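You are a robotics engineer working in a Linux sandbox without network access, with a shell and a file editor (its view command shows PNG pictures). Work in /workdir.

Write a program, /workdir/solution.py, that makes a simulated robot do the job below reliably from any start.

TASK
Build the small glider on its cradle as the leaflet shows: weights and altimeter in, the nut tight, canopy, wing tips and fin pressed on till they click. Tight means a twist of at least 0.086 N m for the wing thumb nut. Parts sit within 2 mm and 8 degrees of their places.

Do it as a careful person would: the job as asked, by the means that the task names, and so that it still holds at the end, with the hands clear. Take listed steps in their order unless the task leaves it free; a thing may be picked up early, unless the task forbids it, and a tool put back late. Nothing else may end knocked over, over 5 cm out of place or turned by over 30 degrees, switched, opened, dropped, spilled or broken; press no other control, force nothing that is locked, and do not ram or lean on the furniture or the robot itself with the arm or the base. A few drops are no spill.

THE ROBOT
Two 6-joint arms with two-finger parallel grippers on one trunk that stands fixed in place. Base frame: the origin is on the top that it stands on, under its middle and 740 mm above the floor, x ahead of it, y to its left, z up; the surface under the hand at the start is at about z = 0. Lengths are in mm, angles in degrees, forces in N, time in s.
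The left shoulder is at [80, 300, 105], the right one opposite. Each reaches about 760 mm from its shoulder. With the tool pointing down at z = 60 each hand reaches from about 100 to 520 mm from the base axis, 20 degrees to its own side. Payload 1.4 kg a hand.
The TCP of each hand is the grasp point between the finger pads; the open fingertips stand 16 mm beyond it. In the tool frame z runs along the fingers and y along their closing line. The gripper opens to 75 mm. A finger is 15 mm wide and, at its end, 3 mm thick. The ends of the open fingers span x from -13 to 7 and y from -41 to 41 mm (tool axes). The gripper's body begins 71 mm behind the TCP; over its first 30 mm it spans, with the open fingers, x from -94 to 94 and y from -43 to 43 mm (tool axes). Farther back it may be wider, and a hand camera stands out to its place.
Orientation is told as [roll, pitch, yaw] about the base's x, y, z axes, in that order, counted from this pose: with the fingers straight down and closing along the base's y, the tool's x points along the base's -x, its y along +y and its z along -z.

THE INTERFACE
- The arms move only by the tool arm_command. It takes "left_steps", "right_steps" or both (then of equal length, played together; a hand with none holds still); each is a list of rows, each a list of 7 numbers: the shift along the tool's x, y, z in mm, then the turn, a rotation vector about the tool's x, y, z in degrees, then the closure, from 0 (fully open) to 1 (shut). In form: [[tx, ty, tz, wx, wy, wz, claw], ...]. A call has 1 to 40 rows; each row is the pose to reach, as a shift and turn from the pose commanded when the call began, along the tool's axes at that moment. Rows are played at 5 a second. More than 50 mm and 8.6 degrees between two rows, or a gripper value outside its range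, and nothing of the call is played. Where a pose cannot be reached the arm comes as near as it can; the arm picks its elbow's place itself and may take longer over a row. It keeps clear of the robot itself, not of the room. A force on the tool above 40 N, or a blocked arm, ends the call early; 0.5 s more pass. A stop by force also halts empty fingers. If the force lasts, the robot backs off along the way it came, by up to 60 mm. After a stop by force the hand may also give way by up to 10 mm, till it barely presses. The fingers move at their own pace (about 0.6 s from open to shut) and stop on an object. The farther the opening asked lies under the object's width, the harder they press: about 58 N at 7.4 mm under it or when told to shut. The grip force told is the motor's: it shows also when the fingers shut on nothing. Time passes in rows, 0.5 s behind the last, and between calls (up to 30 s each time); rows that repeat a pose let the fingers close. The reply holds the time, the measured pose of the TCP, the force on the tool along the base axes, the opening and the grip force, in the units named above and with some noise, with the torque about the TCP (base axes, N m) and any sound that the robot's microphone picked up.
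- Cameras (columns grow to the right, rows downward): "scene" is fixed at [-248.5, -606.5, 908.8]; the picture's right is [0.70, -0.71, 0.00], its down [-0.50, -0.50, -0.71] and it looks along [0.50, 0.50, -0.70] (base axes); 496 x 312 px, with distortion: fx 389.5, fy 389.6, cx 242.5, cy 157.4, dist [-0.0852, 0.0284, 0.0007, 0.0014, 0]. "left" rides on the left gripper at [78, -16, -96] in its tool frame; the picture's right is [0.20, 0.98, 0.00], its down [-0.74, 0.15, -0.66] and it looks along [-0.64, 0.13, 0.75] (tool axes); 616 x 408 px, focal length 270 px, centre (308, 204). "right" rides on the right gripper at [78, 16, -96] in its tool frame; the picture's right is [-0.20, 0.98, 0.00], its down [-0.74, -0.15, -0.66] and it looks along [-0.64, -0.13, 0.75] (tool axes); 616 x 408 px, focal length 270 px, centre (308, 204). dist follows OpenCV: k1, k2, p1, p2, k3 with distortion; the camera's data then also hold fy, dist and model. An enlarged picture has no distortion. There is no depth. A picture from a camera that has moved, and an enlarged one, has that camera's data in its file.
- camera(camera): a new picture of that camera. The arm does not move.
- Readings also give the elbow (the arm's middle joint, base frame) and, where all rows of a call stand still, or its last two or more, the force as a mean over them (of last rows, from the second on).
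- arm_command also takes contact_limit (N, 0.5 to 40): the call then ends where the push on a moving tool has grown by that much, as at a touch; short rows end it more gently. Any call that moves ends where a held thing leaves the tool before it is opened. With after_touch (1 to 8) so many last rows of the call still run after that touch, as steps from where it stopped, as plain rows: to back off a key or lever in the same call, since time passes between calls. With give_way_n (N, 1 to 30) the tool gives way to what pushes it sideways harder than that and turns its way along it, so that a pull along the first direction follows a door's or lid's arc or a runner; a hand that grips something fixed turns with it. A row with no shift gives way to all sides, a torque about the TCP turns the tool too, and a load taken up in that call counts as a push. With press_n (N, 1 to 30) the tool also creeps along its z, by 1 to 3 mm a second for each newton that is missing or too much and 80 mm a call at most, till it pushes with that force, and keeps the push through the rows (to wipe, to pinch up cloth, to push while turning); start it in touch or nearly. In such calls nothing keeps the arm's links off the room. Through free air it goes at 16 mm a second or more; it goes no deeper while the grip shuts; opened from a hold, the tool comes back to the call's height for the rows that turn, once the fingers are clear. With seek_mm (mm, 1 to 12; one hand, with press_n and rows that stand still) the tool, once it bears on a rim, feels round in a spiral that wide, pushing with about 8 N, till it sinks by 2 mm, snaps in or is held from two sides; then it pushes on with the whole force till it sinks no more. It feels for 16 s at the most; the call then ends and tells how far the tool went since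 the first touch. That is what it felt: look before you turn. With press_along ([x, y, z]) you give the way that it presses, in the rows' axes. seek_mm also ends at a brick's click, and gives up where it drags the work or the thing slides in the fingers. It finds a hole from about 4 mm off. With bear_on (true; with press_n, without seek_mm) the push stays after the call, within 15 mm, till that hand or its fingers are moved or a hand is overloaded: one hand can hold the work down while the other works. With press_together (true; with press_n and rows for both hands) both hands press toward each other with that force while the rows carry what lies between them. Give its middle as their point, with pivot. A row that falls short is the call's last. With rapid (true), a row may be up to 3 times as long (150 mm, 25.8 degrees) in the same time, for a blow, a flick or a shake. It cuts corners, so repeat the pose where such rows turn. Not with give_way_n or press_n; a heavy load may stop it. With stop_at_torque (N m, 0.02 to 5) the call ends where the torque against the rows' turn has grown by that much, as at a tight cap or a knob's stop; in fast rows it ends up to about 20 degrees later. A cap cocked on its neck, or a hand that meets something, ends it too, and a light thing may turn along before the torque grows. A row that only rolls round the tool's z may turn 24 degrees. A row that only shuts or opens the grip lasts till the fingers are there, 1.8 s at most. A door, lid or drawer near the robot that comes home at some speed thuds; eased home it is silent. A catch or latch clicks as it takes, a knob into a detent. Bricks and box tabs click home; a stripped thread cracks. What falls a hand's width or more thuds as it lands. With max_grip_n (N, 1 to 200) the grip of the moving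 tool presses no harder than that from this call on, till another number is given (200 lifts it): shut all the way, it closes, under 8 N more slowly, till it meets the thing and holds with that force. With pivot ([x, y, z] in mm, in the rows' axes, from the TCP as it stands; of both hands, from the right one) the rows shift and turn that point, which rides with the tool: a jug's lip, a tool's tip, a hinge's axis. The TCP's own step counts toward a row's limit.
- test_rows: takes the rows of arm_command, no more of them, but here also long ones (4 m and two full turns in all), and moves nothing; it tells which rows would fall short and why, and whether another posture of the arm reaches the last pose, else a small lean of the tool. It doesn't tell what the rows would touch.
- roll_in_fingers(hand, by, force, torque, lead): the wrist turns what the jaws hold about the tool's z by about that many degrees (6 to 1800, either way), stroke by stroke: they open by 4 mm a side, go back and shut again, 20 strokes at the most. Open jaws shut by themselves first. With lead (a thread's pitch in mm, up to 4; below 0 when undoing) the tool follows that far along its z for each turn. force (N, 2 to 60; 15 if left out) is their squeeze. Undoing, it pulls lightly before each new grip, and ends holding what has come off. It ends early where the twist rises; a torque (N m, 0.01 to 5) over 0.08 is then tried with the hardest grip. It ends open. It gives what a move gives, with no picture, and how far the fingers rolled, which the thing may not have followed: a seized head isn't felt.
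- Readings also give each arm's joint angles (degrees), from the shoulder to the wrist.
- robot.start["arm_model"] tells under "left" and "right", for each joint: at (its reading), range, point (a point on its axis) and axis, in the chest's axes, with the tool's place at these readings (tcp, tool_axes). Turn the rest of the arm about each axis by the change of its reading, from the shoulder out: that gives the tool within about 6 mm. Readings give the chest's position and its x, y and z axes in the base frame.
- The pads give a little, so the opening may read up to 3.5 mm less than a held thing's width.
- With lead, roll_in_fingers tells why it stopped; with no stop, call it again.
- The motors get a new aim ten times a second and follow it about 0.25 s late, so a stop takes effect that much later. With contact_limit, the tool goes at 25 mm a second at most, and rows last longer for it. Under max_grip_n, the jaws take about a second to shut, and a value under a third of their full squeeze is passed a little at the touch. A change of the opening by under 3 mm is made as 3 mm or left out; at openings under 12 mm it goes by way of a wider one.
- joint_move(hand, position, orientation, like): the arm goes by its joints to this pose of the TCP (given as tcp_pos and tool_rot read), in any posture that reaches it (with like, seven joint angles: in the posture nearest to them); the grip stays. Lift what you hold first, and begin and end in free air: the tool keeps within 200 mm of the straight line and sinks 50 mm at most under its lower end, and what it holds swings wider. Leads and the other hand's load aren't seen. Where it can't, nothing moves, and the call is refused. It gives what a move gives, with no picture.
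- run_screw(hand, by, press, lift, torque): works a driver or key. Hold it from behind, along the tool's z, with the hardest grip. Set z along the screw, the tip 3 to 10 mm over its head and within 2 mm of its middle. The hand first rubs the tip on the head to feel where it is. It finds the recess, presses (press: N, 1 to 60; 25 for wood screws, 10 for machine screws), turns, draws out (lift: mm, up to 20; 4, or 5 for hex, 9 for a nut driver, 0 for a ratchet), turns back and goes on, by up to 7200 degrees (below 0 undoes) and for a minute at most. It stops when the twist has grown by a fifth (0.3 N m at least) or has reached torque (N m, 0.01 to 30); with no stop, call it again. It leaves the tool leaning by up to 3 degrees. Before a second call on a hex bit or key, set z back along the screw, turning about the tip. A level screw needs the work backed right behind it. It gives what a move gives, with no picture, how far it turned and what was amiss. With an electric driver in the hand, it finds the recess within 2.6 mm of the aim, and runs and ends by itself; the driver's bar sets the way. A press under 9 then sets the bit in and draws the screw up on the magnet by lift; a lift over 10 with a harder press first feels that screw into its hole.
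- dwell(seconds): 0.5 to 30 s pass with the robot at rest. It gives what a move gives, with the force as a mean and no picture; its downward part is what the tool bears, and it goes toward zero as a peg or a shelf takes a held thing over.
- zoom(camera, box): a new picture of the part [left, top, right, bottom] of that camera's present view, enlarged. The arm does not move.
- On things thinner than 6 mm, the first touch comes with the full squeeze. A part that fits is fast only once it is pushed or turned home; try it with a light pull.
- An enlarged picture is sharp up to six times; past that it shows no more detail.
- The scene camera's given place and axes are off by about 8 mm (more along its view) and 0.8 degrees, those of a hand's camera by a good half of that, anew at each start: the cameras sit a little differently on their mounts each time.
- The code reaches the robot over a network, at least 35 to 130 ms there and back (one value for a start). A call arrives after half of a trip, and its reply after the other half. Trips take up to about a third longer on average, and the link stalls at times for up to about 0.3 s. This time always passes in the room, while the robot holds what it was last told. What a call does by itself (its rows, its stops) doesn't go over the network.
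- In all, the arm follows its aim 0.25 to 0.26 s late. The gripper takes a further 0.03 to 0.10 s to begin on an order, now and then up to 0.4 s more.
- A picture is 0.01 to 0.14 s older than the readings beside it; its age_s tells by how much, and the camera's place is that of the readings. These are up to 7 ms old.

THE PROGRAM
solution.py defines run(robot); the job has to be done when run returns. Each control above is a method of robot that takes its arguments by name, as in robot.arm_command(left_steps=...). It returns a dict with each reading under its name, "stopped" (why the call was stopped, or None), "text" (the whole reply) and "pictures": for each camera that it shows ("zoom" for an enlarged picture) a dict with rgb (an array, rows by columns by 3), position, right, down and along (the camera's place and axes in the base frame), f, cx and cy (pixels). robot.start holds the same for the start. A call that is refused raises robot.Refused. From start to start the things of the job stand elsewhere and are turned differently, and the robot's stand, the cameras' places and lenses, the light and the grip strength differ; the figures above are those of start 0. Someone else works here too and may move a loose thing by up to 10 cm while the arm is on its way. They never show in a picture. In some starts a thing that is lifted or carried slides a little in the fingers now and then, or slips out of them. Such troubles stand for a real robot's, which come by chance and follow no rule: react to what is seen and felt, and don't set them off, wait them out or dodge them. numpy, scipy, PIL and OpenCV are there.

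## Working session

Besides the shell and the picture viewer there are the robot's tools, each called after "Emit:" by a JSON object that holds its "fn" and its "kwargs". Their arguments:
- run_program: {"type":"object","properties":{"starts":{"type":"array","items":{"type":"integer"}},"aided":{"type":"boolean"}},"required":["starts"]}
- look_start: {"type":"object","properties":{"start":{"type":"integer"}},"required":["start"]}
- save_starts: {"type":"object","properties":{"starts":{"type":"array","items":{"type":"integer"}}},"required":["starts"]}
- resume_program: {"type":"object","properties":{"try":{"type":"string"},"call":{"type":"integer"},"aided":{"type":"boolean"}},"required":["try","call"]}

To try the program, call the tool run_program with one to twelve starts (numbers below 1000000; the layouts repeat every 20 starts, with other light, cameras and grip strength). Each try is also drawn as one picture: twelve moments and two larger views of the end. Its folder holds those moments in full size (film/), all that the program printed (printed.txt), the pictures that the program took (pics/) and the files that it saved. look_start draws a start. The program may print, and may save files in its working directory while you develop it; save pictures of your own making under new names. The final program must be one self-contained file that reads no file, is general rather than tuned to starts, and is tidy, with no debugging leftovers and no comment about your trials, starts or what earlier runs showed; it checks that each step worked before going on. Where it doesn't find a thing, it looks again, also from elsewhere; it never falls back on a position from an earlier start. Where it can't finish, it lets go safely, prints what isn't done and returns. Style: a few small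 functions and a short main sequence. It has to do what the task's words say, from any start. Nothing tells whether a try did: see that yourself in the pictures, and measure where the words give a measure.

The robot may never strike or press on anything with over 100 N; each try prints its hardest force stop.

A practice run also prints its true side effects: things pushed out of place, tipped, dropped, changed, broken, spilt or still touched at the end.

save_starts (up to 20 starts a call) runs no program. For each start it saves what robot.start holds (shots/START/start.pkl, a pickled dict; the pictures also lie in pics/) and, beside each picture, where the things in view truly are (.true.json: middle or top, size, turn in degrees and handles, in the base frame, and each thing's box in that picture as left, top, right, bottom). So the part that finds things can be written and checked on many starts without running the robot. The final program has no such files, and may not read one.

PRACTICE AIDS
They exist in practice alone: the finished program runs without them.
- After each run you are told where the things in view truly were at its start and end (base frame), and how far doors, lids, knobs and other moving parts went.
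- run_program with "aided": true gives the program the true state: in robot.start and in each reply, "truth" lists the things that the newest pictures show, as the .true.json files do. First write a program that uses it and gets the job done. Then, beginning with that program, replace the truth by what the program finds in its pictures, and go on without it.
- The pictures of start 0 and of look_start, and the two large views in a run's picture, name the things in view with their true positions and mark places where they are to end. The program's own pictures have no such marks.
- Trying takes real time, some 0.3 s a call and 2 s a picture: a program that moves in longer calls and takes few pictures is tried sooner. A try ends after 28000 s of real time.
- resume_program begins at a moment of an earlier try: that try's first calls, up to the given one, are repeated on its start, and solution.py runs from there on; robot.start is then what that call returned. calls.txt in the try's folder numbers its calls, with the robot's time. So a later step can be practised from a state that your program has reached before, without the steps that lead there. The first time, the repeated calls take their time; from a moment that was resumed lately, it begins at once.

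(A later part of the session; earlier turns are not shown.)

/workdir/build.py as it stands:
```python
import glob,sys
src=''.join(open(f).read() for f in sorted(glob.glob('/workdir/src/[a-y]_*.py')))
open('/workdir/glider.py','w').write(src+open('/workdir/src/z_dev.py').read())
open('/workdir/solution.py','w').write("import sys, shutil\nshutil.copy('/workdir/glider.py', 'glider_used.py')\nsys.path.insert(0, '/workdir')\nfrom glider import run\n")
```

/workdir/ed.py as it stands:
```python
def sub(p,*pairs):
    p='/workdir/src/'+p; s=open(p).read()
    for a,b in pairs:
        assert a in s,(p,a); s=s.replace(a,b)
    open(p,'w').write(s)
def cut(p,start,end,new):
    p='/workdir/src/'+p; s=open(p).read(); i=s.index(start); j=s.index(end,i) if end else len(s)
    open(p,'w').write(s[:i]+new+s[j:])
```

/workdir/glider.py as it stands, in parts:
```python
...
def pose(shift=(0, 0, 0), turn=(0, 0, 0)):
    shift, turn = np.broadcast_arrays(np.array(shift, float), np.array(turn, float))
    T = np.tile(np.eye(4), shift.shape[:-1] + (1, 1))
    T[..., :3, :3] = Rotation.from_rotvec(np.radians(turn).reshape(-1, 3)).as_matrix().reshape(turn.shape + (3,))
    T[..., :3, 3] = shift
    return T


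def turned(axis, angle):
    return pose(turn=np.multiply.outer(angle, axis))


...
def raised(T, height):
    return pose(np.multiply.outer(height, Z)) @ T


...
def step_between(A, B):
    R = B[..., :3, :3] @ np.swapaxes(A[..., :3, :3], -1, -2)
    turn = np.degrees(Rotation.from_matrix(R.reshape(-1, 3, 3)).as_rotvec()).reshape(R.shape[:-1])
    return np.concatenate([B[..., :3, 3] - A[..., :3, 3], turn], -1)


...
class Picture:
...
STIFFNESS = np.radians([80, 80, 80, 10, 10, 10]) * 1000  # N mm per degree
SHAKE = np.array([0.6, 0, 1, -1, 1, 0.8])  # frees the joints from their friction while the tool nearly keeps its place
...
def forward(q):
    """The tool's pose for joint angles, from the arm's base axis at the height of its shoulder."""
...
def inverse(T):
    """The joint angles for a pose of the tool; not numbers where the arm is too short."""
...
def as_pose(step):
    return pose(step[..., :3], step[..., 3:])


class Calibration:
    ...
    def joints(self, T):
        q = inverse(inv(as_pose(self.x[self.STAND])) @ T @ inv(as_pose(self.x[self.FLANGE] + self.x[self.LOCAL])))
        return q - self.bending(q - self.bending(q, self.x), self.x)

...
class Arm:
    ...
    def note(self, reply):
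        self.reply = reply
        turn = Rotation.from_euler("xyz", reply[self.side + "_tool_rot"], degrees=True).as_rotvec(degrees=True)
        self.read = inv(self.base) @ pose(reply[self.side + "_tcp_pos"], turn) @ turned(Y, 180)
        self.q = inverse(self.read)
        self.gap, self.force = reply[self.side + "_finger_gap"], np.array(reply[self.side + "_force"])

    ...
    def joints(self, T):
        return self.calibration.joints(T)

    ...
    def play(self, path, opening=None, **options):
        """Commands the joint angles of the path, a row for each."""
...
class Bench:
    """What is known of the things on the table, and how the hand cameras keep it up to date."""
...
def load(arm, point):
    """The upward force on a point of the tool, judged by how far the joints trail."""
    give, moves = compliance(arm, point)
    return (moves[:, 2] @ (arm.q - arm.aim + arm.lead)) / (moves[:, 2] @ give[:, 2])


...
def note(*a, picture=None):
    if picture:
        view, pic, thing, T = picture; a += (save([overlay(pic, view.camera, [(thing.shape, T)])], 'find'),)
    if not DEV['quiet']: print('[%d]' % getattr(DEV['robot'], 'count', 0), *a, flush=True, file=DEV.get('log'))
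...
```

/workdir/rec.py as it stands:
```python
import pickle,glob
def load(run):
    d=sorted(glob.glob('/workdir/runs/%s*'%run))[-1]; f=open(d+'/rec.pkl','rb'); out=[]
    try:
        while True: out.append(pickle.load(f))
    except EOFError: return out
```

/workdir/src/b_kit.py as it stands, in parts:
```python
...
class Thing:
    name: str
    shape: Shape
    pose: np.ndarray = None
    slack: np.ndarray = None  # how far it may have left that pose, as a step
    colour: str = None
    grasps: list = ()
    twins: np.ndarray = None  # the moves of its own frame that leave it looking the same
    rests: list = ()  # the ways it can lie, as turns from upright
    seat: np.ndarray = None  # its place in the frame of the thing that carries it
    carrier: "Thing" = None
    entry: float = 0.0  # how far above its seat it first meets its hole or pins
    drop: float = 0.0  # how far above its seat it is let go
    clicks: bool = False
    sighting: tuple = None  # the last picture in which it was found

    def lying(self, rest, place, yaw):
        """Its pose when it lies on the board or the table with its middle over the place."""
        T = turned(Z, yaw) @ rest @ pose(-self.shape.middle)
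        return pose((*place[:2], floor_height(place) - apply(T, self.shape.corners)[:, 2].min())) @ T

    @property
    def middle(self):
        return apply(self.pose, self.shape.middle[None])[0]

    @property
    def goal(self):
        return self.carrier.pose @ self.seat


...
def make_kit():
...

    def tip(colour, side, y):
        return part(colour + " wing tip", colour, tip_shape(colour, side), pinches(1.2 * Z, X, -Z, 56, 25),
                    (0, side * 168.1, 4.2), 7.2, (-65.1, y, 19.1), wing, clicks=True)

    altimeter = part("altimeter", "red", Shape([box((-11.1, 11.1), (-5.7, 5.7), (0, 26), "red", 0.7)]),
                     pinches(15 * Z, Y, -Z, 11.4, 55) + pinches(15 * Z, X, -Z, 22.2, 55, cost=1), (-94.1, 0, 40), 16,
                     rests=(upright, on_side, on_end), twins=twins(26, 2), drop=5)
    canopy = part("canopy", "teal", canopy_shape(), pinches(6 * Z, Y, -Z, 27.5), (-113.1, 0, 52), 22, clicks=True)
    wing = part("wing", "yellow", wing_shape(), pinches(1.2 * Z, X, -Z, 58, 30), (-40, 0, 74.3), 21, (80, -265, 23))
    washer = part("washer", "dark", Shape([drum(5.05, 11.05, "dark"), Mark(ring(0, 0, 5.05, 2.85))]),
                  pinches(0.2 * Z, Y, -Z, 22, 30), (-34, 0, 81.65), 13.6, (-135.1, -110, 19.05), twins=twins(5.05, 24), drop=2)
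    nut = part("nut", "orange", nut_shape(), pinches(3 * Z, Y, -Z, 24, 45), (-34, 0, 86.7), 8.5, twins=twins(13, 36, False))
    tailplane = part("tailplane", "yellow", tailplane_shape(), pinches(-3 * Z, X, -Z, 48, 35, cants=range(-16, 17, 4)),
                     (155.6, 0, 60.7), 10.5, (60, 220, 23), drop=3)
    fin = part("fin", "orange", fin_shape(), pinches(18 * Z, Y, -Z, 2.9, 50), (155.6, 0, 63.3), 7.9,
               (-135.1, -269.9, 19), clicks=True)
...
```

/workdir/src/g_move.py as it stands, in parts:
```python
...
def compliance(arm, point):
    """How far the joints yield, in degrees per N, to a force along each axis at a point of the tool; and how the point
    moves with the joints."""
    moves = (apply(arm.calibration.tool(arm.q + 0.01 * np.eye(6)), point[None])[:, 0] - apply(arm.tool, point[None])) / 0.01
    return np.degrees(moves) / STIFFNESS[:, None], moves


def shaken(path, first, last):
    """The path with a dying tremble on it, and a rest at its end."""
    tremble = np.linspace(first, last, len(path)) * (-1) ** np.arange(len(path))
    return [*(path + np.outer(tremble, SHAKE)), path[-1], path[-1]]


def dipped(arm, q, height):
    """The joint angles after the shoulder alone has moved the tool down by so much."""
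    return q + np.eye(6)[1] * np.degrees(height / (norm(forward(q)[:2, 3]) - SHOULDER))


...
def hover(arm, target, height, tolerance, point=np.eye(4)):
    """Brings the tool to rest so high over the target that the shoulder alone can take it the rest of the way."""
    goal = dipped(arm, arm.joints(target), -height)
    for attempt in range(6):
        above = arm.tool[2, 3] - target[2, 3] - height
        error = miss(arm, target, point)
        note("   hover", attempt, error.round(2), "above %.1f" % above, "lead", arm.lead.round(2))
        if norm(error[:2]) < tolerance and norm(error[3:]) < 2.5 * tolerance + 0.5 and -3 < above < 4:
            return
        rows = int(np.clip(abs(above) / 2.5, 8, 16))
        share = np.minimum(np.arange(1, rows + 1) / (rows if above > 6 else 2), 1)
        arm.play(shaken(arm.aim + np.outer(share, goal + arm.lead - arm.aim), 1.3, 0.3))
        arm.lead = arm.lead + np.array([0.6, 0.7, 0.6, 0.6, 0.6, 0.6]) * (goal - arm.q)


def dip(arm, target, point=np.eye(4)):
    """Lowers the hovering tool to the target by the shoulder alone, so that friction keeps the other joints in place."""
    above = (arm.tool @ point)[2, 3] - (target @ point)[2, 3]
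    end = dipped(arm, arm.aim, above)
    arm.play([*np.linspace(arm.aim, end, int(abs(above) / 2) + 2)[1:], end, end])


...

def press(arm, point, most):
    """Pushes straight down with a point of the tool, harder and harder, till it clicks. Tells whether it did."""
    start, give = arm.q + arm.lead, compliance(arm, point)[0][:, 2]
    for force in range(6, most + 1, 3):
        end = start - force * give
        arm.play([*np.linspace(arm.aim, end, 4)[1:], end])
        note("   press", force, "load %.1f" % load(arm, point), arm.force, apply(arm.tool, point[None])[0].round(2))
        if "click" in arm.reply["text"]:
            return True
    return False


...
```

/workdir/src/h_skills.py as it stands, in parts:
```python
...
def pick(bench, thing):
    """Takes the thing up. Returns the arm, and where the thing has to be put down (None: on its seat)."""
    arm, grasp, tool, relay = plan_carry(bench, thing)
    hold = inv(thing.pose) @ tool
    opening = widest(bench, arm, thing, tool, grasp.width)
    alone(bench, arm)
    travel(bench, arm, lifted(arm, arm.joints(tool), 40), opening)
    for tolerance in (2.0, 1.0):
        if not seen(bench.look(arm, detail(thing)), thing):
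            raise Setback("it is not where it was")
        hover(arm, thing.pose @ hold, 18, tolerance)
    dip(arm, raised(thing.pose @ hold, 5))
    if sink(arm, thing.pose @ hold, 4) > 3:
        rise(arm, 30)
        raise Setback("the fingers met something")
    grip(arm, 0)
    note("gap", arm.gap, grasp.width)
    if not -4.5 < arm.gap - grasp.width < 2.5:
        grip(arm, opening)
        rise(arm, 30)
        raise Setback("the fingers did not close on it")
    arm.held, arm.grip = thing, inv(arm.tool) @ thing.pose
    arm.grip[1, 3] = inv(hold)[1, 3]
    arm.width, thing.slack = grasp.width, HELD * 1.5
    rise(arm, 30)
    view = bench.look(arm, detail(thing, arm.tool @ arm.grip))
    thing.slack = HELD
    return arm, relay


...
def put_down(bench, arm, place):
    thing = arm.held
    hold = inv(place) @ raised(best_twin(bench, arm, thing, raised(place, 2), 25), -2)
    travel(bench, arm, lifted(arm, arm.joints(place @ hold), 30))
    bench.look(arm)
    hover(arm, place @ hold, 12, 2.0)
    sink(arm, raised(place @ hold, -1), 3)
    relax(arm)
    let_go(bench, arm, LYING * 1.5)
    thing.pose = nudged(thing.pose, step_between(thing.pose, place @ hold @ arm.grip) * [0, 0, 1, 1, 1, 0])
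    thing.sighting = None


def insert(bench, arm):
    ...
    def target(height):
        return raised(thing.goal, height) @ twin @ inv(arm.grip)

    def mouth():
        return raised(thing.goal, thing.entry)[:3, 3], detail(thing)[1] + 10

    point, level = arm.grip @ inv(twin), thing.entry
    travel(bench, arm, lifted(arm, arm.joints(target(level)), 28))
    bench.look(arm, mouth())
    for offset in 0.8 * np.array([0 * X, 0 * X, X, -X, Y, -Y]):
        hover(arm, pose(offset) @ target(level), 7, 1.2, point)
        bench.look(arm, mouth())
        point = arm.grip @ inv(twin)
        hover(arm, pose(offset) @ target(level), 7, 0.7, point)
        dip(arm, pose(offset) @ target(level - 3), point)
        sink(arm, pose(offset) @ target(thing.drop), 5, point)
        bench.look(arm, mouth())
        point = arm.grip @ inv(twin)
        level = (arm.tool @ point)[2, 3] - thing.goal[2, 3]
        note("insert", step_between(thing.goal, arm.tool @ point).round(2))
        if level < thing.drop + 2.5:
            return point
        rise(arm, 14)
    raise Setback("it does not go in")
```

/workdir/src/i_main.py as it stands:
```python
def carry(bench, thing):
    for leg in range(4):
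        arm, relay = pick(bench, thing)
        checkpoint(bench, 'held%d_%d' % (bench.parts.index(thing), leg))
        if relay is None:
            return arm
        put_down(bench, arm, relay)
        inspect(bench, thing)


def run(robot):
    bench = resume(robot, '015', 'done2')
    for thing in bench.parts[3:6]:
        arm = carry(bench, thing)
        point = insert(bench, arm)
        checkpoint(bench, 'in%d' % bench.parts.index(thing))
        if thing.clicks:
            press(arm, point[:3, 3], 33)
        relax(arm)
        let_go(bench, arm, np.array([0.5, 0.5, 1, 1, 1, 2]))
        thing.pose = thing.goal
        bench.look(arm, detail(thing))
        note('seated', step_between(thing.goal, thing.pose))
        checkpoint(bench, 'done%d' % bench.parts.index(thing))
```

View /workdir/pics/a.png

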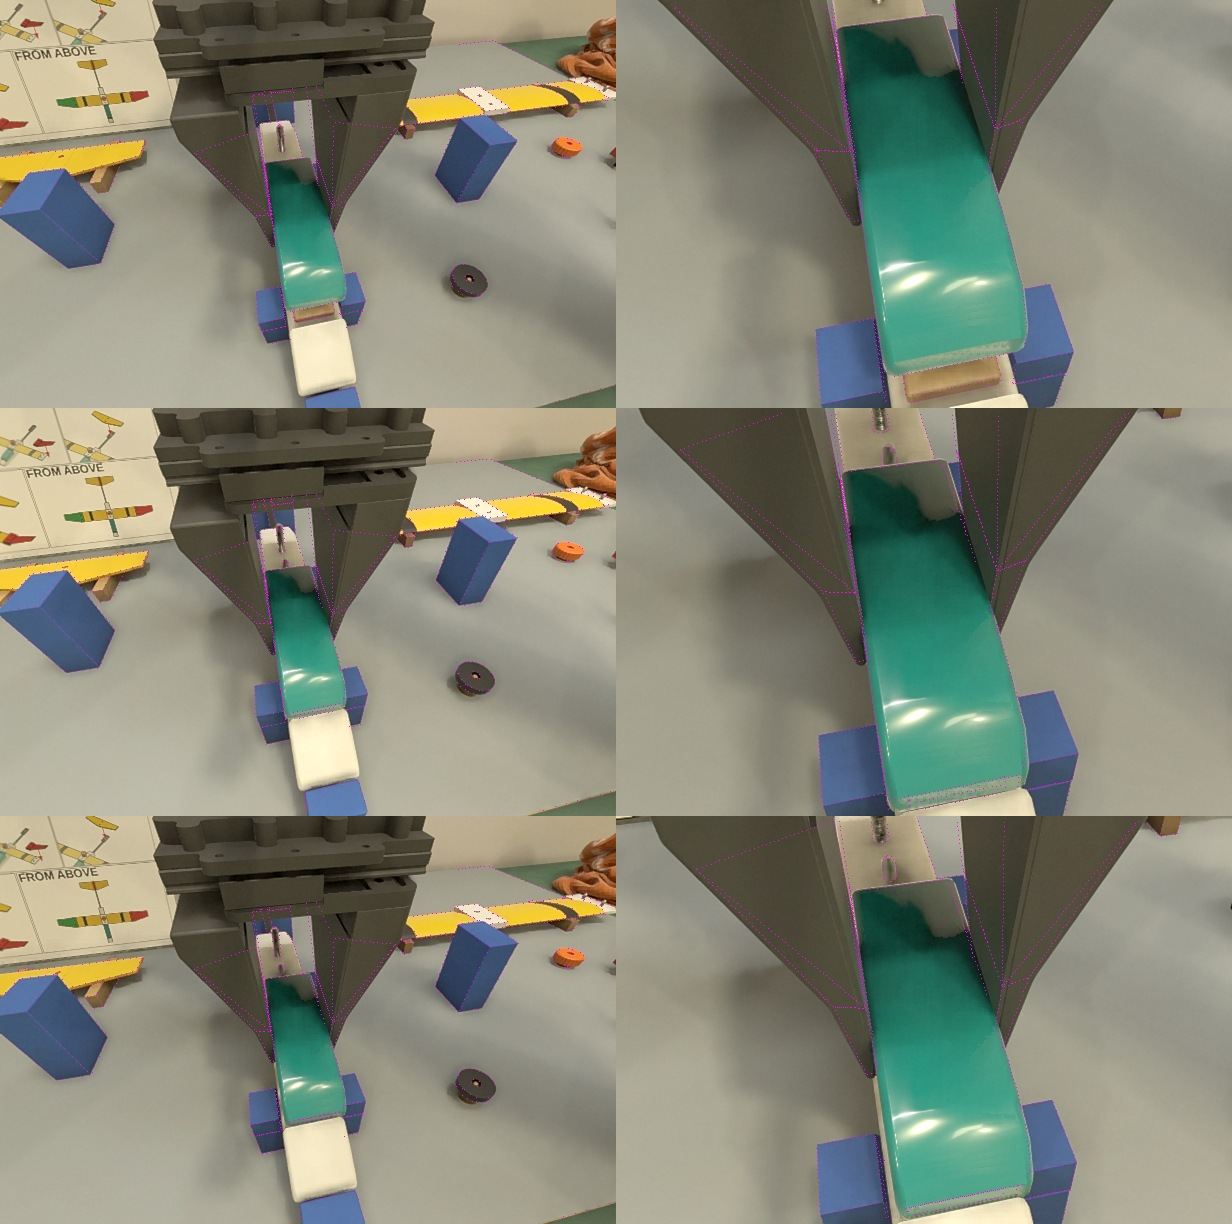

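```bash
cd /workdir; cat > fr.py <<'E'
from glider import *
import rec
def trace(run,cp=None):
    R=rec.load(run)
    if cp: b,c0,_=pickle.load(open(cp,'rb'))
    else:
        class Rb: start=R[0]
        b=Bench(Rb); c0=0
    out=[]
    for i,(n,kw,r) in enumerate(R[1:],c0+1):
        for arm in b.arms:
            if n=='joint_move' and kw['hand']==arm.side:
                T=pose(kw['position'],Rotation.from_euler('xyz',kw['orientation'],degrees=True).as_rotvec(degrees=True))@turned(Y,180); arm.aim=inverse(inv(arm.base)@T); arm.note(r)
            if n=='arm_command' and arm.side+'_steps' in kw:
                rows=np.array(kw[arm.side+'_steps']); path=inverse(forward(arm.aim)@as_pose(rows[:,:6])); q0=arm.q; a0=arm.aim; arm.aim=path[-1]; arm.note(r)
                J=step_between(forward(arm.q),forward(arm.q+.01*np.eye(6)))/.01
                tau=np.degrees(J[:,:3]@arm.force)+J[:,3:]@np.array(r[arm.side+'_moment'])*1000
                out.append(dict(i=i,side=arm.side,q0=q0,a0=a0,q=arm.q,aim=arm.aim,path=path,tau=tau,F=arm.force,r=r))
            if n=='camera' and kw['camera']==arm.side: arm.q=inverse(inv(arm.base)@Picture(r['pictures'][arm.side]).read@inv(arm.read_mount))
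    return out
if __name__=='__main__':
    for o in trace('017','runs/015_start0/cp_done2.pkl'):
        if 192<o['i']<222 or 239<o['i']<244: print(o['i'],len(o['path']),'dq',(o['q']-o['q0']).round(2),'aim-q',(o['aim']-o['q']).round(2),'-tau/K',(-o['tau']/STIFFNESS).round(2),o['F'])
E
python fr.py
```

```text
194 10 dq [-0.32 -0.83  5.01 -5.66 -0.1   0.52] aim-q [-0.07 -0.81  0.96 -0.9  -0.12  0.21] -tau/K [ 0.09  0.19  0.5   2.64  0.   -0.34] [1.4 1.3 0.8]
197 10 dq [ 0.08 -0.91  1.75 -1.72 -0.27  0.06] aim-q [-0.13 -0.65 -0.04  0.02 -0.05 -0.08] -tau/K [ 0.1  -0.04 -0.01  0.18 -0.41  0.29] [ 0.5 -0.3 -0.2]
198 10 dq [-0.17 -0.36 -0.16  0.25 -0.   -0.18] aim-q [ 0.   -0.35 -0.23  0.14 -0.04 -0.04] -tau/K [-0.08 -0.18 -0.08  0.44  0.39 -0.26] [-0.1  0.6 -0.8]
199 7 dq [-0.03  0.87 -0.02  0.07 -0.11 -0.01] aim-q [ 0.04  0.57 -0.21  0.07  0.07 -0.03] -tau/K [-0.29 -0.25 -0.49 -1.98  0.82  0.32] [-1.8 -0.5 -1.2]
200 6 dq [ 0.23  0.28  0.19 -0.53  0.36  0.01] aim-q [-0.13  0.66  0.53 -0.38  0.18 -0.08] -tau/K [ 0.13  0.68  0.82  1.86 -0.31 -0.16] [1.3 0.8 3.1]
201 6 dq [-0.06 -0.01  0.08 -0.07  0.14  0.04] aim-q [-0.07  1.23  1.34 -1.18  0.43 -0.12] -tau/K [ 0.04  1.7   1.65  1.89  0.08 -0.54] [0.9 1.2 7.7]
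204 10 dq [ 0.03 -0.05 -3.71  3.77 -0.05 -0.04] aim-q [-0.07 -0.66 -0.32  0.48 -0.    0.02] -tau/K [ 0.18 -0.03  0.28  2.28 -0.52 -0.1 ] [ 1.6  0.8 -0.1]
205 10 dq [-0.07 -1.26  3.57 -3.67 -0.16 -0.09] aim-q [ 0.03 -0.74  0.44 -0.3  -0.12 -0.08] -tau/K [ 0.05  0.04  0.3   1.96 -0.14 -0.33] [1.  1.1 0.2]
208 7 dq [ 0.05  0.5   0.08 -0.16 -0.01 -0.07] aim-q [-0.02  0.63  0.21 -0.07 -0.1  -0.05] -tau/K [-0.14  0.01 -0.12 -0.99  0.52  0.21] [-0.8 -0.2  0.1]
209 6 dq [-0.   -0.01  0.85 -0.55  0.28  0.09] aim-q [-0.03  0.45  0.92 -0.83  0.33 -0.09] -tau/K [-0.1   0.98  0.93  0.99  0.55 -0.4 ] [0.  0.9 4.4]
210 6 dq [ 0.   -0.2   0.33 -0.35  0.08 -0.01] aim-q [-0.03  1.11  1.61 -1.54  0.54 -0.08] -tau/K [-0.1   1.71  1.51  0.77  0.62 -0.38] [-0.1  0.8  7.8]
213 10 dq [ 0.08 -0.25 -3.34  3.8  -0.08  0.01] aim-q [-0.07 -0.71 -0.37  0.28 -0.01 -0.07] -tau/K [ 0.   -0.12  0.01  1.03 -0.19 -0.21] [ 0.3  0.5 -0.7]
214 10 dq [ 1.02 -2.26  4.18 -4.53  1.68  1.  ] aim-q [ 0.24 -0.76  0.64 -0.67  0.42  0.19] -tau/K [ 0.32  0.18  0.55  2.85 -0.65 -0.27] [2.3 0.8 0.9]
217 10 dq [ 0.66 -0.25  0.61 -0.76  0.75  0.67] aim-q [-0.   -0.5  -0.18  0.21  0.07 -0.06] -tau/K [ 0.1  -0.32 -0.21  0.25 -0.77 -0.  ] [ 0.5  0.  -1.4]
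218 6 dq [-0.01  0.66  0.08 -0.03 -0.07 -0.06] aim-q [ 0.01  0.38 -0.25  0.25  0.14 -0.  ] -tau/K [-0.06 -0.03 -0.22 -1.31  0.04  0.25] [-0.8 -0.7 -0.2]
219 6 dq [-0.05  0.46  0.24 -0.41  0.11 -0.03] aim-q [-0.03  0.4   0.36 -0.05  0.18 -0.07] -tau/K [-0.09  0.01 -0.14 -1.15  0.28  0.05] [-0.8 -0.4  0.1]
220 6 dq [-0.08  0.4   1.02 -0.69  0.22 -0.05] aim-q [ 0.06  0.49  0.34 -0.24  0.18 -0.02] -tau/K [-0.09  0.49  0.31 -1.12  0.77 -0.06] [-0.6 -0.1  2.6]
221 6 dq [ 0.05  0.07  0.35 -0.16 -0.31 -0.02] aim-q [ 0.02  0.69  1.25 -1.61  0.51  0.02] -tau/K [-0.02  0.77  0.71 -0.44  1.03 -0.18] [0.2 0.4 4.2]
240 10 dq [ 0.39 -0.16  0.03  0.16  0.45  1.16] aim-q [-0.13 -0.4  -0.34 -0.06 -0.18 -0.29] -tau/K [ 0.18 -0.07  0.12  1.33 -0.84 -0.17] [ 1.1  0.3 -0.4]
241 10 dq [-0.05  0.05 -0.32 -0.05 -0.32 -0.45] aim-q [-0.1  -0.38 -0.25  0.02 -0.01 -0.09] -tau/K [-0.12 -0.11 -0.03  0.56  0.44 -0.09] [-0.2  0.6 -0.6]
242 7 dq [-0.05  1.    0.03  0.02 -0.03  0.03] aim-q [-0.05  0.49 -0.28 -0.01  0.01 -0.12] -tau/K [ 0.13  0.14 -0.14 -2.09 -0.34  0.4 ] [-0.3 -1.5  0.9]
243 6 dq [ 0.04 -0.04  0.09 -0.11  0.07 -0.07] aim-q [-0.08  0.69  0.84 -0.94  0.28 -0.05] -tau/K [-0.09  0.46  0.63  1.05  1.06 -0.1 ] [0.6 1.3 2.6]
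```

```bash
cd /workdir; python - <<'E'
from ed import *
cut('g_move.py',"def dip(arm","def press(",'''def height_over(arm, target, point):
    return (arm.tool @ point)[2, 3] - (target @ point)[2, 3]


def dip(arm, target, force, point=np.eye(4)):
    """Lowers the hovering tool to the target by the shoulder alone, so that friction keeps the other joints in place."""
    for _ in range(4):
        above = height_over(arm, target, point)
        note("   dip above %.1f" % above, step_between(arm.tool @ point, target @ point).round(1), arm.force, (arm.aim - arm.q).round(2))
        if above < 1 or arm.force[2] > force:
            break
        end = dipped(arm, arm.aim, max(above, 2))
        arm.play([*np.linspace(arm.aim, end, int(above / 2.5) + 2)[1:], end])
    arm.lead[1] = min(arm.aim[1] - arm.q[1], arm.lead[1] + 1)


def sink(arm, target, force, point=np.eye(4)):
    """Lowers the trembling tool straight to the target, or till it bears the force. Tells how far it stays above."""
    push, before = 0.0, np.inf
    for _ in range(14):
        above = height_over(arm, target, point)
        note("   sink above %.1f push %.1f" % (above, push), step_between(arm.tool @ point, target @ point).round(1), arm.force, (arm.aim - arm.q).round(2))
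        if above < 0.8 or (before - above < 1 and (arm.force[2] > force or push > force + 3)):
            break
        push = push + 2.5 if before - above < 1.5 else max(push - 1, 0)
        step = min(above, 3 if push else 7)
        end = arm.joints(raised(target, above - step)) + arm.lead - push * compliance(arm, point[:3, 3])[0][:, 2]
        arm.play(shaken(np.linspace(arm.aim, end, 7)[1:], 1.2, 0.5))
        before = above
    return above


''')
sub('g_move.py',('''"load %.1f" % load(arm, point), ''',''),("    return [*(path + np.outer(tremble, SHAKE)), path[-1], path[-1]]","    return [*(path + np.outer(tremble, SHAKE)), path[-1]]"),
 ("arm.lead = arm.lead + np.array([0.6, 0.7, 0.6, 0.6, 0.6, 0.6]) * (goal - arm.q)","arm.lead = arm.lead + 0.5 * (goal - arm.q)"))
sub('h_skills.py',("    dip(arm, raised(thing.pose @ hold, 5))\n",""),("sink(arm, thing.pose @ hold, 4)","sink(arm, thing.pose @ hold, 6)"),("sink(arm, raised(place @ hold, -1), 3)","sink(arm, raised(place @ hold, -1), 5)"),
("""    for offset in 0.8 * np.array([0 * X, 0 * X, X, -X, Y, -Y]):""","""    for offset in 0.8 * np.array([0 * X, 0 * X, X, -X, Y, -Y]):
        offset = offset + thing.aside * X * (level > thing.entry - 3)"""),
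("dip(arm, pose(offset) @ target(level - 3), point)","dip(arm, pose(offset) @ target(level - 3), 6, point)"),
("sink(arm, pose(offset) @ target(thing.drop), 5, point)","sink(arm, target(thing.drop), 7, point)"))
sub('b_kit.py',("    clicks: bool = False\n","    aside: float = 0.0  # how far along x it keeps off its place on the way in\n    clicks: bool = False\n"),("(-113.1, 0, 52), 22,","(-113.1, 0, 52), 22, aside=-1.5,"))
sub('i_main.py',("""'015', 'done2')""","""'017', 'held3_0')"""),("arm = carry(bench, thing)","arm = next((a for a in bench.arms if a.held), None) or carry(bench, thing)"))
E
python build.py
```

```text
(no output)
```

Emit:
{"fn": "resume_program", "kwargs": {"try": "runs/017_start0", "call": 189}}

```text
start 0: the program crashed; ended at 445 s after 105 calls; force stops 0; side effects: rig canopy is still touched; picture: runs/018_start0/film.png
truly, at the start (base frame, mm): brass nose weight middle [149.0, -9.0, 13.0], turned 120.0 degrees; brass nose weight middle [352.0, 239.0, 22.0], turned 31.0 degrees; altimeter middle [297.0, 216.0, 22.0], turned 158.0 degrees; yellow wing middle [443.0, -315.0, 29.0], turned -90.0 degrees; black wing washer middle [228.0, -160.0, 22.0], turned -90.0 degrees; tailplane middle [423.0, 170.0, 25.0], turned -90.0 degrees; teal canopy middle [225.0, 24.0, 20.0], turned 65.0 degrees; wing thumb nut middle [347.0, -355.0, 16.0], turned 64.0 degrees; green wing tip middle [298.0, 322.0, 38.0], turned -90.0 degrees; red wing tip middle [298.0, -437.0, 38.0], turned -90.0 degrees; orange fin middle [231.0, -320.0, 53.0], turned -90.0 degrees; small glider leaflet middle [589.0, 265.0, 142.0], turned -90.0 degrees; white fuselage middle [363.0, -50.0, 65.0], turned -90.0 degrees; glider rigging board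 middle [423.0, -20.0, 37.0], turned -90.0 degrees; orange t-shirt middle [522.0, -640.0, 35.0], its own corners (two of the hem, then the upper outer ends) [[441.0, -635.0, 2.0], [517.0, -617.0, 1.0], [538.0, -738.0, 1.0], [461.0, -567.0, 3.0]], the middle of its top edge [614.0, -693.0, 2.0], 17% lying open; red terry cloth middle [277.0, -647.0, 20.0], its own corners [[267.0, -621.0, 3.0], [381.0, -622.0, 3.0], [390.0, -650.0, 3.0], [195.0, -580.0, 3.0]], 26% lying open
truly, at the end (base frame, mm): brass nose weight middle [227.0, -51.0, 53.0], turned 63.0 degrees; brass nose weight middle [245.0, -51.0, 53.0], turned 79.0 degrees; altimeter middle [270.0, -50.0, 53.0], turned -90.0 degrees; yellow wing middle [443.0, -315.0, 29.0], turned -90.0 degrees; black wing washer middle [228.0, -160.0, 22.0], turned -90.0 degrees; tailplane middle [423.0, 170.0, 25.0], turned -90.0 degrees; teal canopy middle [251.0, -52.0, 81.0], turned -90.0 degrees; wing thumb nut middle [347.0, -355.0, 16.0], turned 64.0 degrees; green wing tip middle [298.0, 321.0, 38.0], turned -90.0 degrees; red wing tip middle [298.0, -436.0, 38.0], turned -90.0 degrees; orange fin middle [231.0, -320.0, 53.0], turned -90.0 degrees; white fuselage middle [364.0, -50.0, 65.0], turned -90.0 degrees; glider rigging board middle [423.0, -20.0, 37.0], turned -90.0 degrees; small glider leaflet middle [589.0, 265.0, 142.0], turned -90.0 degrees
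real 288 s, cpu 5 s
Traceback (most recent call last):
  File "/workdir/glider.py", line 1397, in run
    try: _run(DEV['robot'])
         ~~~~^^^^^^^^^^^^^^
  File "/workdir/glider.py", line 1342, in run
    point = insert(bench, arm)
  File "/workdir/glider.py", line 1325, in insert
    raise Setback("it does not go in")
glider.Setback: it does not go in
```

```bash
cd /workdir; cat runs/018*/log.txt | sed 's/ lead .*//; s/  */ /g' | cut -c1-330
```

```text
[189] travel right 6 0.0
[193] look #52 r trust 0.89 [-2. 0.3 -0.4 -0.1 0.2 0.4] canop:0.96/157 grip [ 0.1 -0.1 0.1 0.2 0.1 0. ]
[193] hover 0 [ 1.02 0.57 -0.04 4.6 -3.66 -1.23] above 18.6
[194] hover 1 [ 0.04 -1.41 -0.01 0.29 -0.35 -0.05] above -1.1
[195] hover 2 [-0.85 -0.33 -0.01 -0.32 0.32 -0.07] above -2.5
[197] look #53 r trust 0.93 [ 0. -0.4 -0.4 0. 0.1 -0.2] canop:0.92/256 grip [ 0.4 0. -0.8 0.8 0.6 0.1]
[197] hover 0 [-0.37 0.21 -0.01 0.46 -0.44 0.26] above -2.3
[197] dip above 7.7 [-0.6 -0.1 -7.7 -0.2 0.2 0.3] [0.5 0.5 1. ] [ 0.03 -0.58 -0.07 0.19 0.03 0.17]
[198] dip above 5.1 [ 0.5 0.2 -5.1 0.3 -0.4 0.2] [-1.4 -1.6 -0.4] [-0.03 0.29 0.02 -0.06 0.13 0.16]
[199] dip above 1.7 [ 0.4 0.4 -1.7 0.8 -0.8 0.2] [-0.3 0.1 -0.1] [-0.01 0.59 0.03 -0.03 0.09 0.17]
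[200] dip above -1.3 [ 0.8 1.1 1.3 1.3 -1.2 0.2] [-1.2 -1.6 -0.3] [-0.01 0.43 -0.06 -0.03 0.05 0.17]
[200] sink above 17.7 push 0.0 [ 2.3 1.1 -17.7 1.3 -1.2 0.2] [-1.2 -1.6 -0.3] [-0.01 0.43 -0.06 -0.03 0.05 0.17]
[201] sink above 7.4 push 0.0 [ 1.5 0.1 -7.4 0.9 -0.6 0. ] [2.5 2.9 0.8] [-0.34 -0.48 0.47 -0.6 -0.11 -0.17]
[202] sink above 2.8 push 0.0 [ 0.6 -0.3 -2.8 0.2 -0.5 0.1] [0. 0.7 3.5] [-0.01 0.12 1.07 -1.21 0.3 0.04]
[203] sink above 2.8 push 0.0 [ 0.9 -0.2 -2.8 -0. -0.4 0.1] [1. 0.7 3.2] [-0.01 0.38 0.82 -1.02 0.36 0.04]
[204] sink above 2.4 push 2.5 [ 1.5 -0.1 -2.4 -0.1 -0.3 -0.2] [-1.3 -2.2 4.2] [-0.1 1.08 0.92 -1.07 0.84 0.24]
[205] sink above 2.2 push 5.0 [ 1.1 0.4 -2.2 -0.1 -0.3 0. ] [ 0.2 -0.5 6.2] [ 0.02 1.63 1.22 -1.32 1.3 0.14]
[206] sink above 1.7 push 7.5 [ 1.3 0.5 -1.7 -0. -0.4 0. ] [-1.4 -1. 10. ] [ 0.02 2.02 1.65 -1.67 1.78 0.13]
[208] look #54 r trust 0.88 [ 0.3 -0. 1.3 0.2 0.1 -0.1] canop:0.92/176 grip [ 0.5 0.1 -0.5 0. 0.5 -0.1]
[208] insert [-1.57 -0.04 3.34 0.07 0.99 -0.09]
[209] hover 0 [ 2.96 2.85 -0.03 2.46 -3.22 0.25] above 6.3
[210] hover 1 [ 0.85 1.17 -0.01 0.58 -0.94 0.09] above -1.0
[211] hover 2 [ 1.3 0.07 -0.01 -0.22 0.05 0.15] above -3.1
[212] hover 3 [ 1.05 0.25 -0.01 -0.07 0.21 0.14] above -2.8
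[214] look #55 r trust 0.89 [-0.2 -0.5 -1.5 -0.2 0.1 0.1] canop:0.92/184 grip [ 0.2 0.1 -0.1 -0.2 -0.1 -0.1]
[214] hover 0 [ 1.71 0.44 -0.01 -0.13 0.44 -0.05] above -4.3
[215] hover 1 [ 1.35 0.64 -0.01 -0.1 0.06 -0.2 ] above -2.7
[216] hover 2 [ 1.58 0.57 -0.01 0. -0.51 0.02] above -0.6
[217] hover 3 [ 1.63 0.66 -0.01 0.02 -0.22 0.01] above -1.2
[218] hover 4 [ 1.29 0.31 -0.01 0.06 -0.47 -0.08] above -0.2
[219] hover 5 [ 1.22 0.2 -0.01 0. -0.5 0.02] above 0.1
[220] dip above 9.4 [ 0.8 -0.4 -9.4 -0.9 0.5 0. ] [-1.7 -0.8 -0.7] [-0.05 -0.38 -0.23 -1.06 1.1 0. ]
[221] dip above 7.3 [ 1. -0.3 -7.3 -0.5 0.2 -0.1] [-2.3 -2.1 1.4] [-0.09 0.87 -0.1 -1.16 1.05 0.05]
[222] dip above 6.4 [ 0.8 -0. -6.4 -0.1 -0.3 0. ] [-1.4 -1.4 6. ] [ 0.02 1.64 0.38 -1.67 1.15 0.05]
[223] dip above 5.5 [ 1.8 -0.5 -5.5 0.4 -0.9 -0. ] [-0.3 -0.4 8.3] [-0.1 2.13 1. -2.33 1.25 0. ]
[223] sink above 5.9 push 0.0 [ 1.8 -0.5 -5.9 0.4 -0.9 -0. ] [-0.3 -0.4 8.3] [-0.1 2.13 1. -2.33 1.25 0. ]
[224] sink above 6.7 push 0.0 [ 1.6 -0.6 -6.7 -0.2 -0.9 -0.1] [1.1 1.1 6. ] [ 0.11 0.65 1.21 -2.76 1.76 0.29]
[225] sink above 6.6 push 2.5 [ 1.6 -0.3 -6.6 -0.3 -0.7 0.1] [-0.7 0.6 6.4] [ 0.15 1.21 0.7 -2.07 2.23 0.11]
[226] sink above 6.3 push 5.0 [ 1.8 -0.3 -6.3 -0.2 -0.8 0.1] [0.6 0.1 7.9] [ 0.13 1.61 1.16 -2.45 2.73 0.07]
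[228] look #56 r trust 0.92 [ 0.1 0.2 0.7 0.2 0.1 -0.1] canop:0.92/228 grip [-0. 0.1 -0.1 -0. 0.3 -0.2]
[228] insert [-2.14 0.71 6.73 0.49 1.22 0.03]
[229] hover 0 [ 3.4 -0.01 -0.03 1.65 -3.13 -0.08] above 6.5
[230] hover 1 [ 1.46 0.45 -0.01 0.49 -0.68 -0.05] above -4.2
[231] hover 2 [ 1.69 0.88 -0. 0.23 -0.22 -0.17] above -4.7
[232] hover 3 [ 1.44 1. -0.01 0.14 0.01 0.1 ] above -2.6
[233] hover 4 [ 1.47 0.81 -0.01 0.01 -0.15 0.1 ] above -1.5
[234] hover 5 [ 1.63 0.83 -0.01 -0.01 -0.23 0. ] above -0.9
[237] look #57 r trust 0.89 [-1.2 0.2 -1.1 -0.1 0.1 0.1] canop:0.93/243 grip [-0.2 -0.1 0.1 -0.1 0.1 0.2]
[237] hover 0 [ 2.21 0.6 -0.01 -0.05 -0.27 0.19] above -2.1
[238] hover 1 [ 2.42 0.67 -0.02 0.26 -0.62 -0.37] above 0.2
[239] hover 2 [ 2.14 0.29 -0.01 -0.06 -0.28 0.12] above -1.4
[240] hover 3 [ 2.19 0.7 -0.02 0.09 -0.73 -0.07] above 0.3
[241] hover 4 [ 2.17 0.86 -0.02 0.22 -0.67 -0.17] above 0.6
[242] hover 5 [ 1.96 0.7 -0.01 0.12 -0.45 0.02] above -0.2
[243] dip above 10.4 [ 1.3 -0.1 -10.4 -0.9 0.5 0. ] [-2.6 -1.2 -1. ] [-0.35 -0.37 -0.61 -3.02 2.26 -0.15]
[244] dip above 6.2 [ 1.4 0.2 -6.2 -0.3 -0. 0. ] [-3.7 -1. 0.9] [-0.36 0.69 -0.6 -2.97 2.22 -0.18]
[245] dip above 3.3 [ 1.1 0.6 -3.3 0.2 -0.4 0.1] [-4.8 -0.9 2.4] [-0.29 1.13 -0.45 -3.06 2.18 -0.13]
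[246] dip above 3.0 [ 1.2 0.5 -3. 0.4 -0.7 0.1] [-3. -1.9 6.5] [-0.26 1.4 -0.14 -3.37 2.27 -0.11]
[246] sink above 6.7 push 0.0 [ 0.4 0.5 -6.7 0.4 -0.7 0.1] [-3. -1.9 6.5] [-0.26 1.4 -0.14 -3.37 2.27 -0.11]
[247] sink above 7.0 push 0.0 [ 0.4 0.4 -7. 0.2 -0.6 0.1] [0.2 1. 7.3] [-0.14 0.45 1.1 -4.93 2.47 -0. ]
[249] look #58 r trust 0.91 [-0.6 -0.2 0.5 -0. 0.1 0.1] canop:0.93/239 grip [-0.3 -0.1 -0.1 0.7 1. 0. ]
[249] insert [-0.7 -0.69 7.65 -0.89 1.7 -0.08]
[250] hover 0 [ 0.69 1.86 -0.03 3.28 -3.67 0.14] above 5.6
[251] hover 1 [-0.14 0.74 -0. 0.34 -0.07 -0.09] above -5.0
[252] hover 2 [-0.16 0.64 -0.01 0.22 0.06 0.1 ] above -4.4
[253] hover 3 [-0.14 0.15 -0.01 0.19 0.01 -0.02] above -2.6
[255] look #59 r trust 0.89 [-0.5 -0.5 -0.8 -0.1 0. -0. ] canop:0.91/240 grip [ 0.3 0.1 0.1 -0.2 -0.9 -0.1]
[255] hover 0 [ 0.3 2.05 -0.01 -0.61 0.99 -0.38] above -3.7
[256] hover 1 [ 0.24 -0.23 -0.02 -0.25 0.02 0.02] above 1.5
[256] dip above 11.6 [ -0.4 -1.1 -11.6 -1.5 1.1 0. ] [-4.3 -1.9 -0.7] [-0.34 -0.1 -0.65 -2.88 2.02 -0.13]
[257] dip above 6.6 [-0.1 -0.5 -6.6 -0.6 0.7 -0. ] [-2.6 -1. 1.2] [-0.46 1.02 -0.63 -2.91 1.8 -0.18]
[258] dip above 2.7 [ 0. -1.2 -2.7 0.1 -0.1 0. ] [-2.9 -2.4 3.9] [-0.48 0.96 -0.09 -3.25 1.93 -0.25]
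[259] dip above 2.6 [ 0.1 -1.1 -2.6 0.2 -0.2 0. ] [-4.2 -0.8 3.6] [-0.46 1.34 0.03 -3.39 1.93 -0.24]
[260] sink above 6.8 push 0.0 [ 0.7 -0.8 -6.8 0.5 -0.5 -0.1] [-3.6 -1.6 4.1] [-0.39 1.39 0.4 -3.76 1.97 -0.08]
[261] sink above 7.1 push 0.0 [ 0.5 -0.9 -7.1 -0.1 -0.4 -0.1] [-0.2 1.5 7.9] [-0.33 0.68 0.99 -4.72 2.31 -0.03]
[263] look #60 r trust 0.92 [-0.2 -0.3 0.6 -0. -0. 0. ] canop:0.92/187 grip [ 0.2 0.1 0. -0.5 -0.3 -0.1]
[263] insert [-0.83 1.71 7.75 0.28 0.01 0.06]
[264] hover 0 [ 1.26 -0.64 -0.03 2.04 -2.05 -0.07] above 7.0
[265] hover 1 [ 0.88 -0.05 -0.01 0.59 -0.36 -0.1 ] above -2.9
[267] look #61 r trust 0.90 [-0.3 -0.3 -0.9 -0. 0. -0. ] canop:0.92/245 grip [-0.2 0.1 0. -0.2 0.2 0. ]
[267] hover 0 [-0.28 -0.11 -0.01 0.43 -0.86 -0.1 ] above -3.1
[268] hover 1 [-0.61 -0.58 -0. -0.36 0.18 -0.15] above -5.1
[269] hover 2 [-0.41 -0.79 -0.01 -0.24 0.42 -0.08] above -3.0
[270] hover 3 [-0.48 -0.45 -0.01 -0.4 0.17 -0.07] above -2.7
[270] dip above 7.4 [-0.8 -0.9 -7.4 -1. 0.7 -0.1] [-2.6 0.2 -0.3] [-0.4 -0.65 -0.73 -2.49 2.01 0.06]
[271] dip above 7.0 [-0.7 -0.9 -7. -0.9 0.7 -0.1] [-3.2 -1.7 0.1] [-0.46 0.64 -0.75 -2.49 1.94 0. ]
[272] dip above 4.2 [-0.6 -0.6 -4.2 -0.3 0. -0.1] [-3.7 -0.9 1.4] [-0.41 0.91 -0.25 -2.98 2.01 0.11]
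[273] dip above 3.7 [-0.5 -0.6 -3.7 -0.1 -0.1 -0.1] [-4.2 -2.2 4.4] [-0.46 1.46 -0.1 -3.13 1.95 0.05]
[274] sink above 8.2 push 0.0 [-0.3 -1.5 -8.2 0.3 -0.5 -0.1] [-3.9 -1.2 5.8] [-0.43 1.52 0.53 -3.77 2.06 0.06]
[275] sink above 8.3 push 0.0 [-0.5 -1.5 -8.3 -0.2 -0.4 -0. ] [-0.3 1.5 7.7] [-0.34 0.31 1.18 -4.45 2.31 0.08]
[277] look #62 r trust 0.88 [ 0.1 -0.3 0.1 0. 0. 0. ] fusel:0.66/163 canop:0.91/242 grip [-0.3 0. -0. 0.2 0.7 -0.1]
[277] insert [1.23 1.22 8.55 0.03 1.24 0.04]
[278] hover 0 [-1.15 -1.32 -0.03 2.16 -3.21 -0.08] above 6.6
[279] hover 1 [-1.22 -1.44 -0.01 0.21 -0.69 -0.17] above -3.3
[280] hover 2 [-1.25 -1.83 -0.01 -0.3 0.55 -0.05] above -3.5
[281] hover 3 [-1.39 -1.18 -0.01 -0.52 0.57 -0.07] above -3.0
[282] hover 4 [-1.08 -0.74 -0.01 -0.31 0.39 0.03] above -1.6
[283] hover 5 [-1.07 0.05 -0.02 -0.03 0.33 -0.08] above 0.3
[285] look #63 r trust 0.92 [-0.4 -0.3 -0.9 -0. 0. -0. ] canop:0.91/246 grip [ 0.3 -0.1 0. -0.1 -0.7 0.3]
[285] hover 0 [-0.13 -0.21 -0.01 -0.22 1.14 0.49] above -0.7
[285] dip above 9.3 [-0.6 -0.9 -9.3 -1.2 2. 0.5] [-1.3 1.1 -0.3] [-0.43 -0.53 -0.5 -1.89 1.7 0.17]
[286] dip above 8.0 [-0.6 -0.7 -8. -1. 1.8 0.5] [-3.1 0. 1.7] [-0.42 0.95 -0.52 -1.86 1.72 0.21]
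[287] dip above 3.8 [-0.6 -0.3 -3.8 -0.2 1.1 0.5] [-3.7 -1.3 4.1] [-0.36 1.34 -0.24 -2.09 1.72 0.2 ]
[288] dip above 3.4 [-0.5 -0.4 -3.4 -0. 1. 0.5] [-2.6 -1. 6.2] [-0.42 1.83 -0.07 -2.26 1.66 0.14]
[288] sink above 8.9 push 0.0 [-0.5 0.4 -8.9 -0. 1. 0.5] [-2.6 -1. 6.2] [-0.42 1.83 -0.07 -2.26 1.66 0.14]
[289] sink above 8.9 push 0.0 [-0.6 0.5 -8.9 -0.3 0.4 0.4] [-2. 0.1 5. ] [-0.32 1.14 0.32 -3.04 1.72 -0.07]
[290] sink above 8.6 push 2.5 [-0.5 0.6 -8.6 -0.3 0.3 0.4] [-3.1 -2.1 5.2] [-0.27 1.43 0.01 -2.41 2.21 -0.04]
[291] sink above 8.0 push 5.0 [ 0.6 -0.2 -8. -0.1 -0.1 0.2] [ 0. -0.4 8.3] [-0.42 1.52 0.82 -3.06 2.79 -0.04]
[293] look #64 r trust 0.86 [ 1.1 -0.8 0.7 0. -0.1 -0.2] fusel:0.63/155 canop:0.88/242 grip [-0.3 0. 0.1 0.5 0.4 -0.5]
[293] insert [ 1.13 -0.57 8.76 -0.28 0.54 0.09]
```

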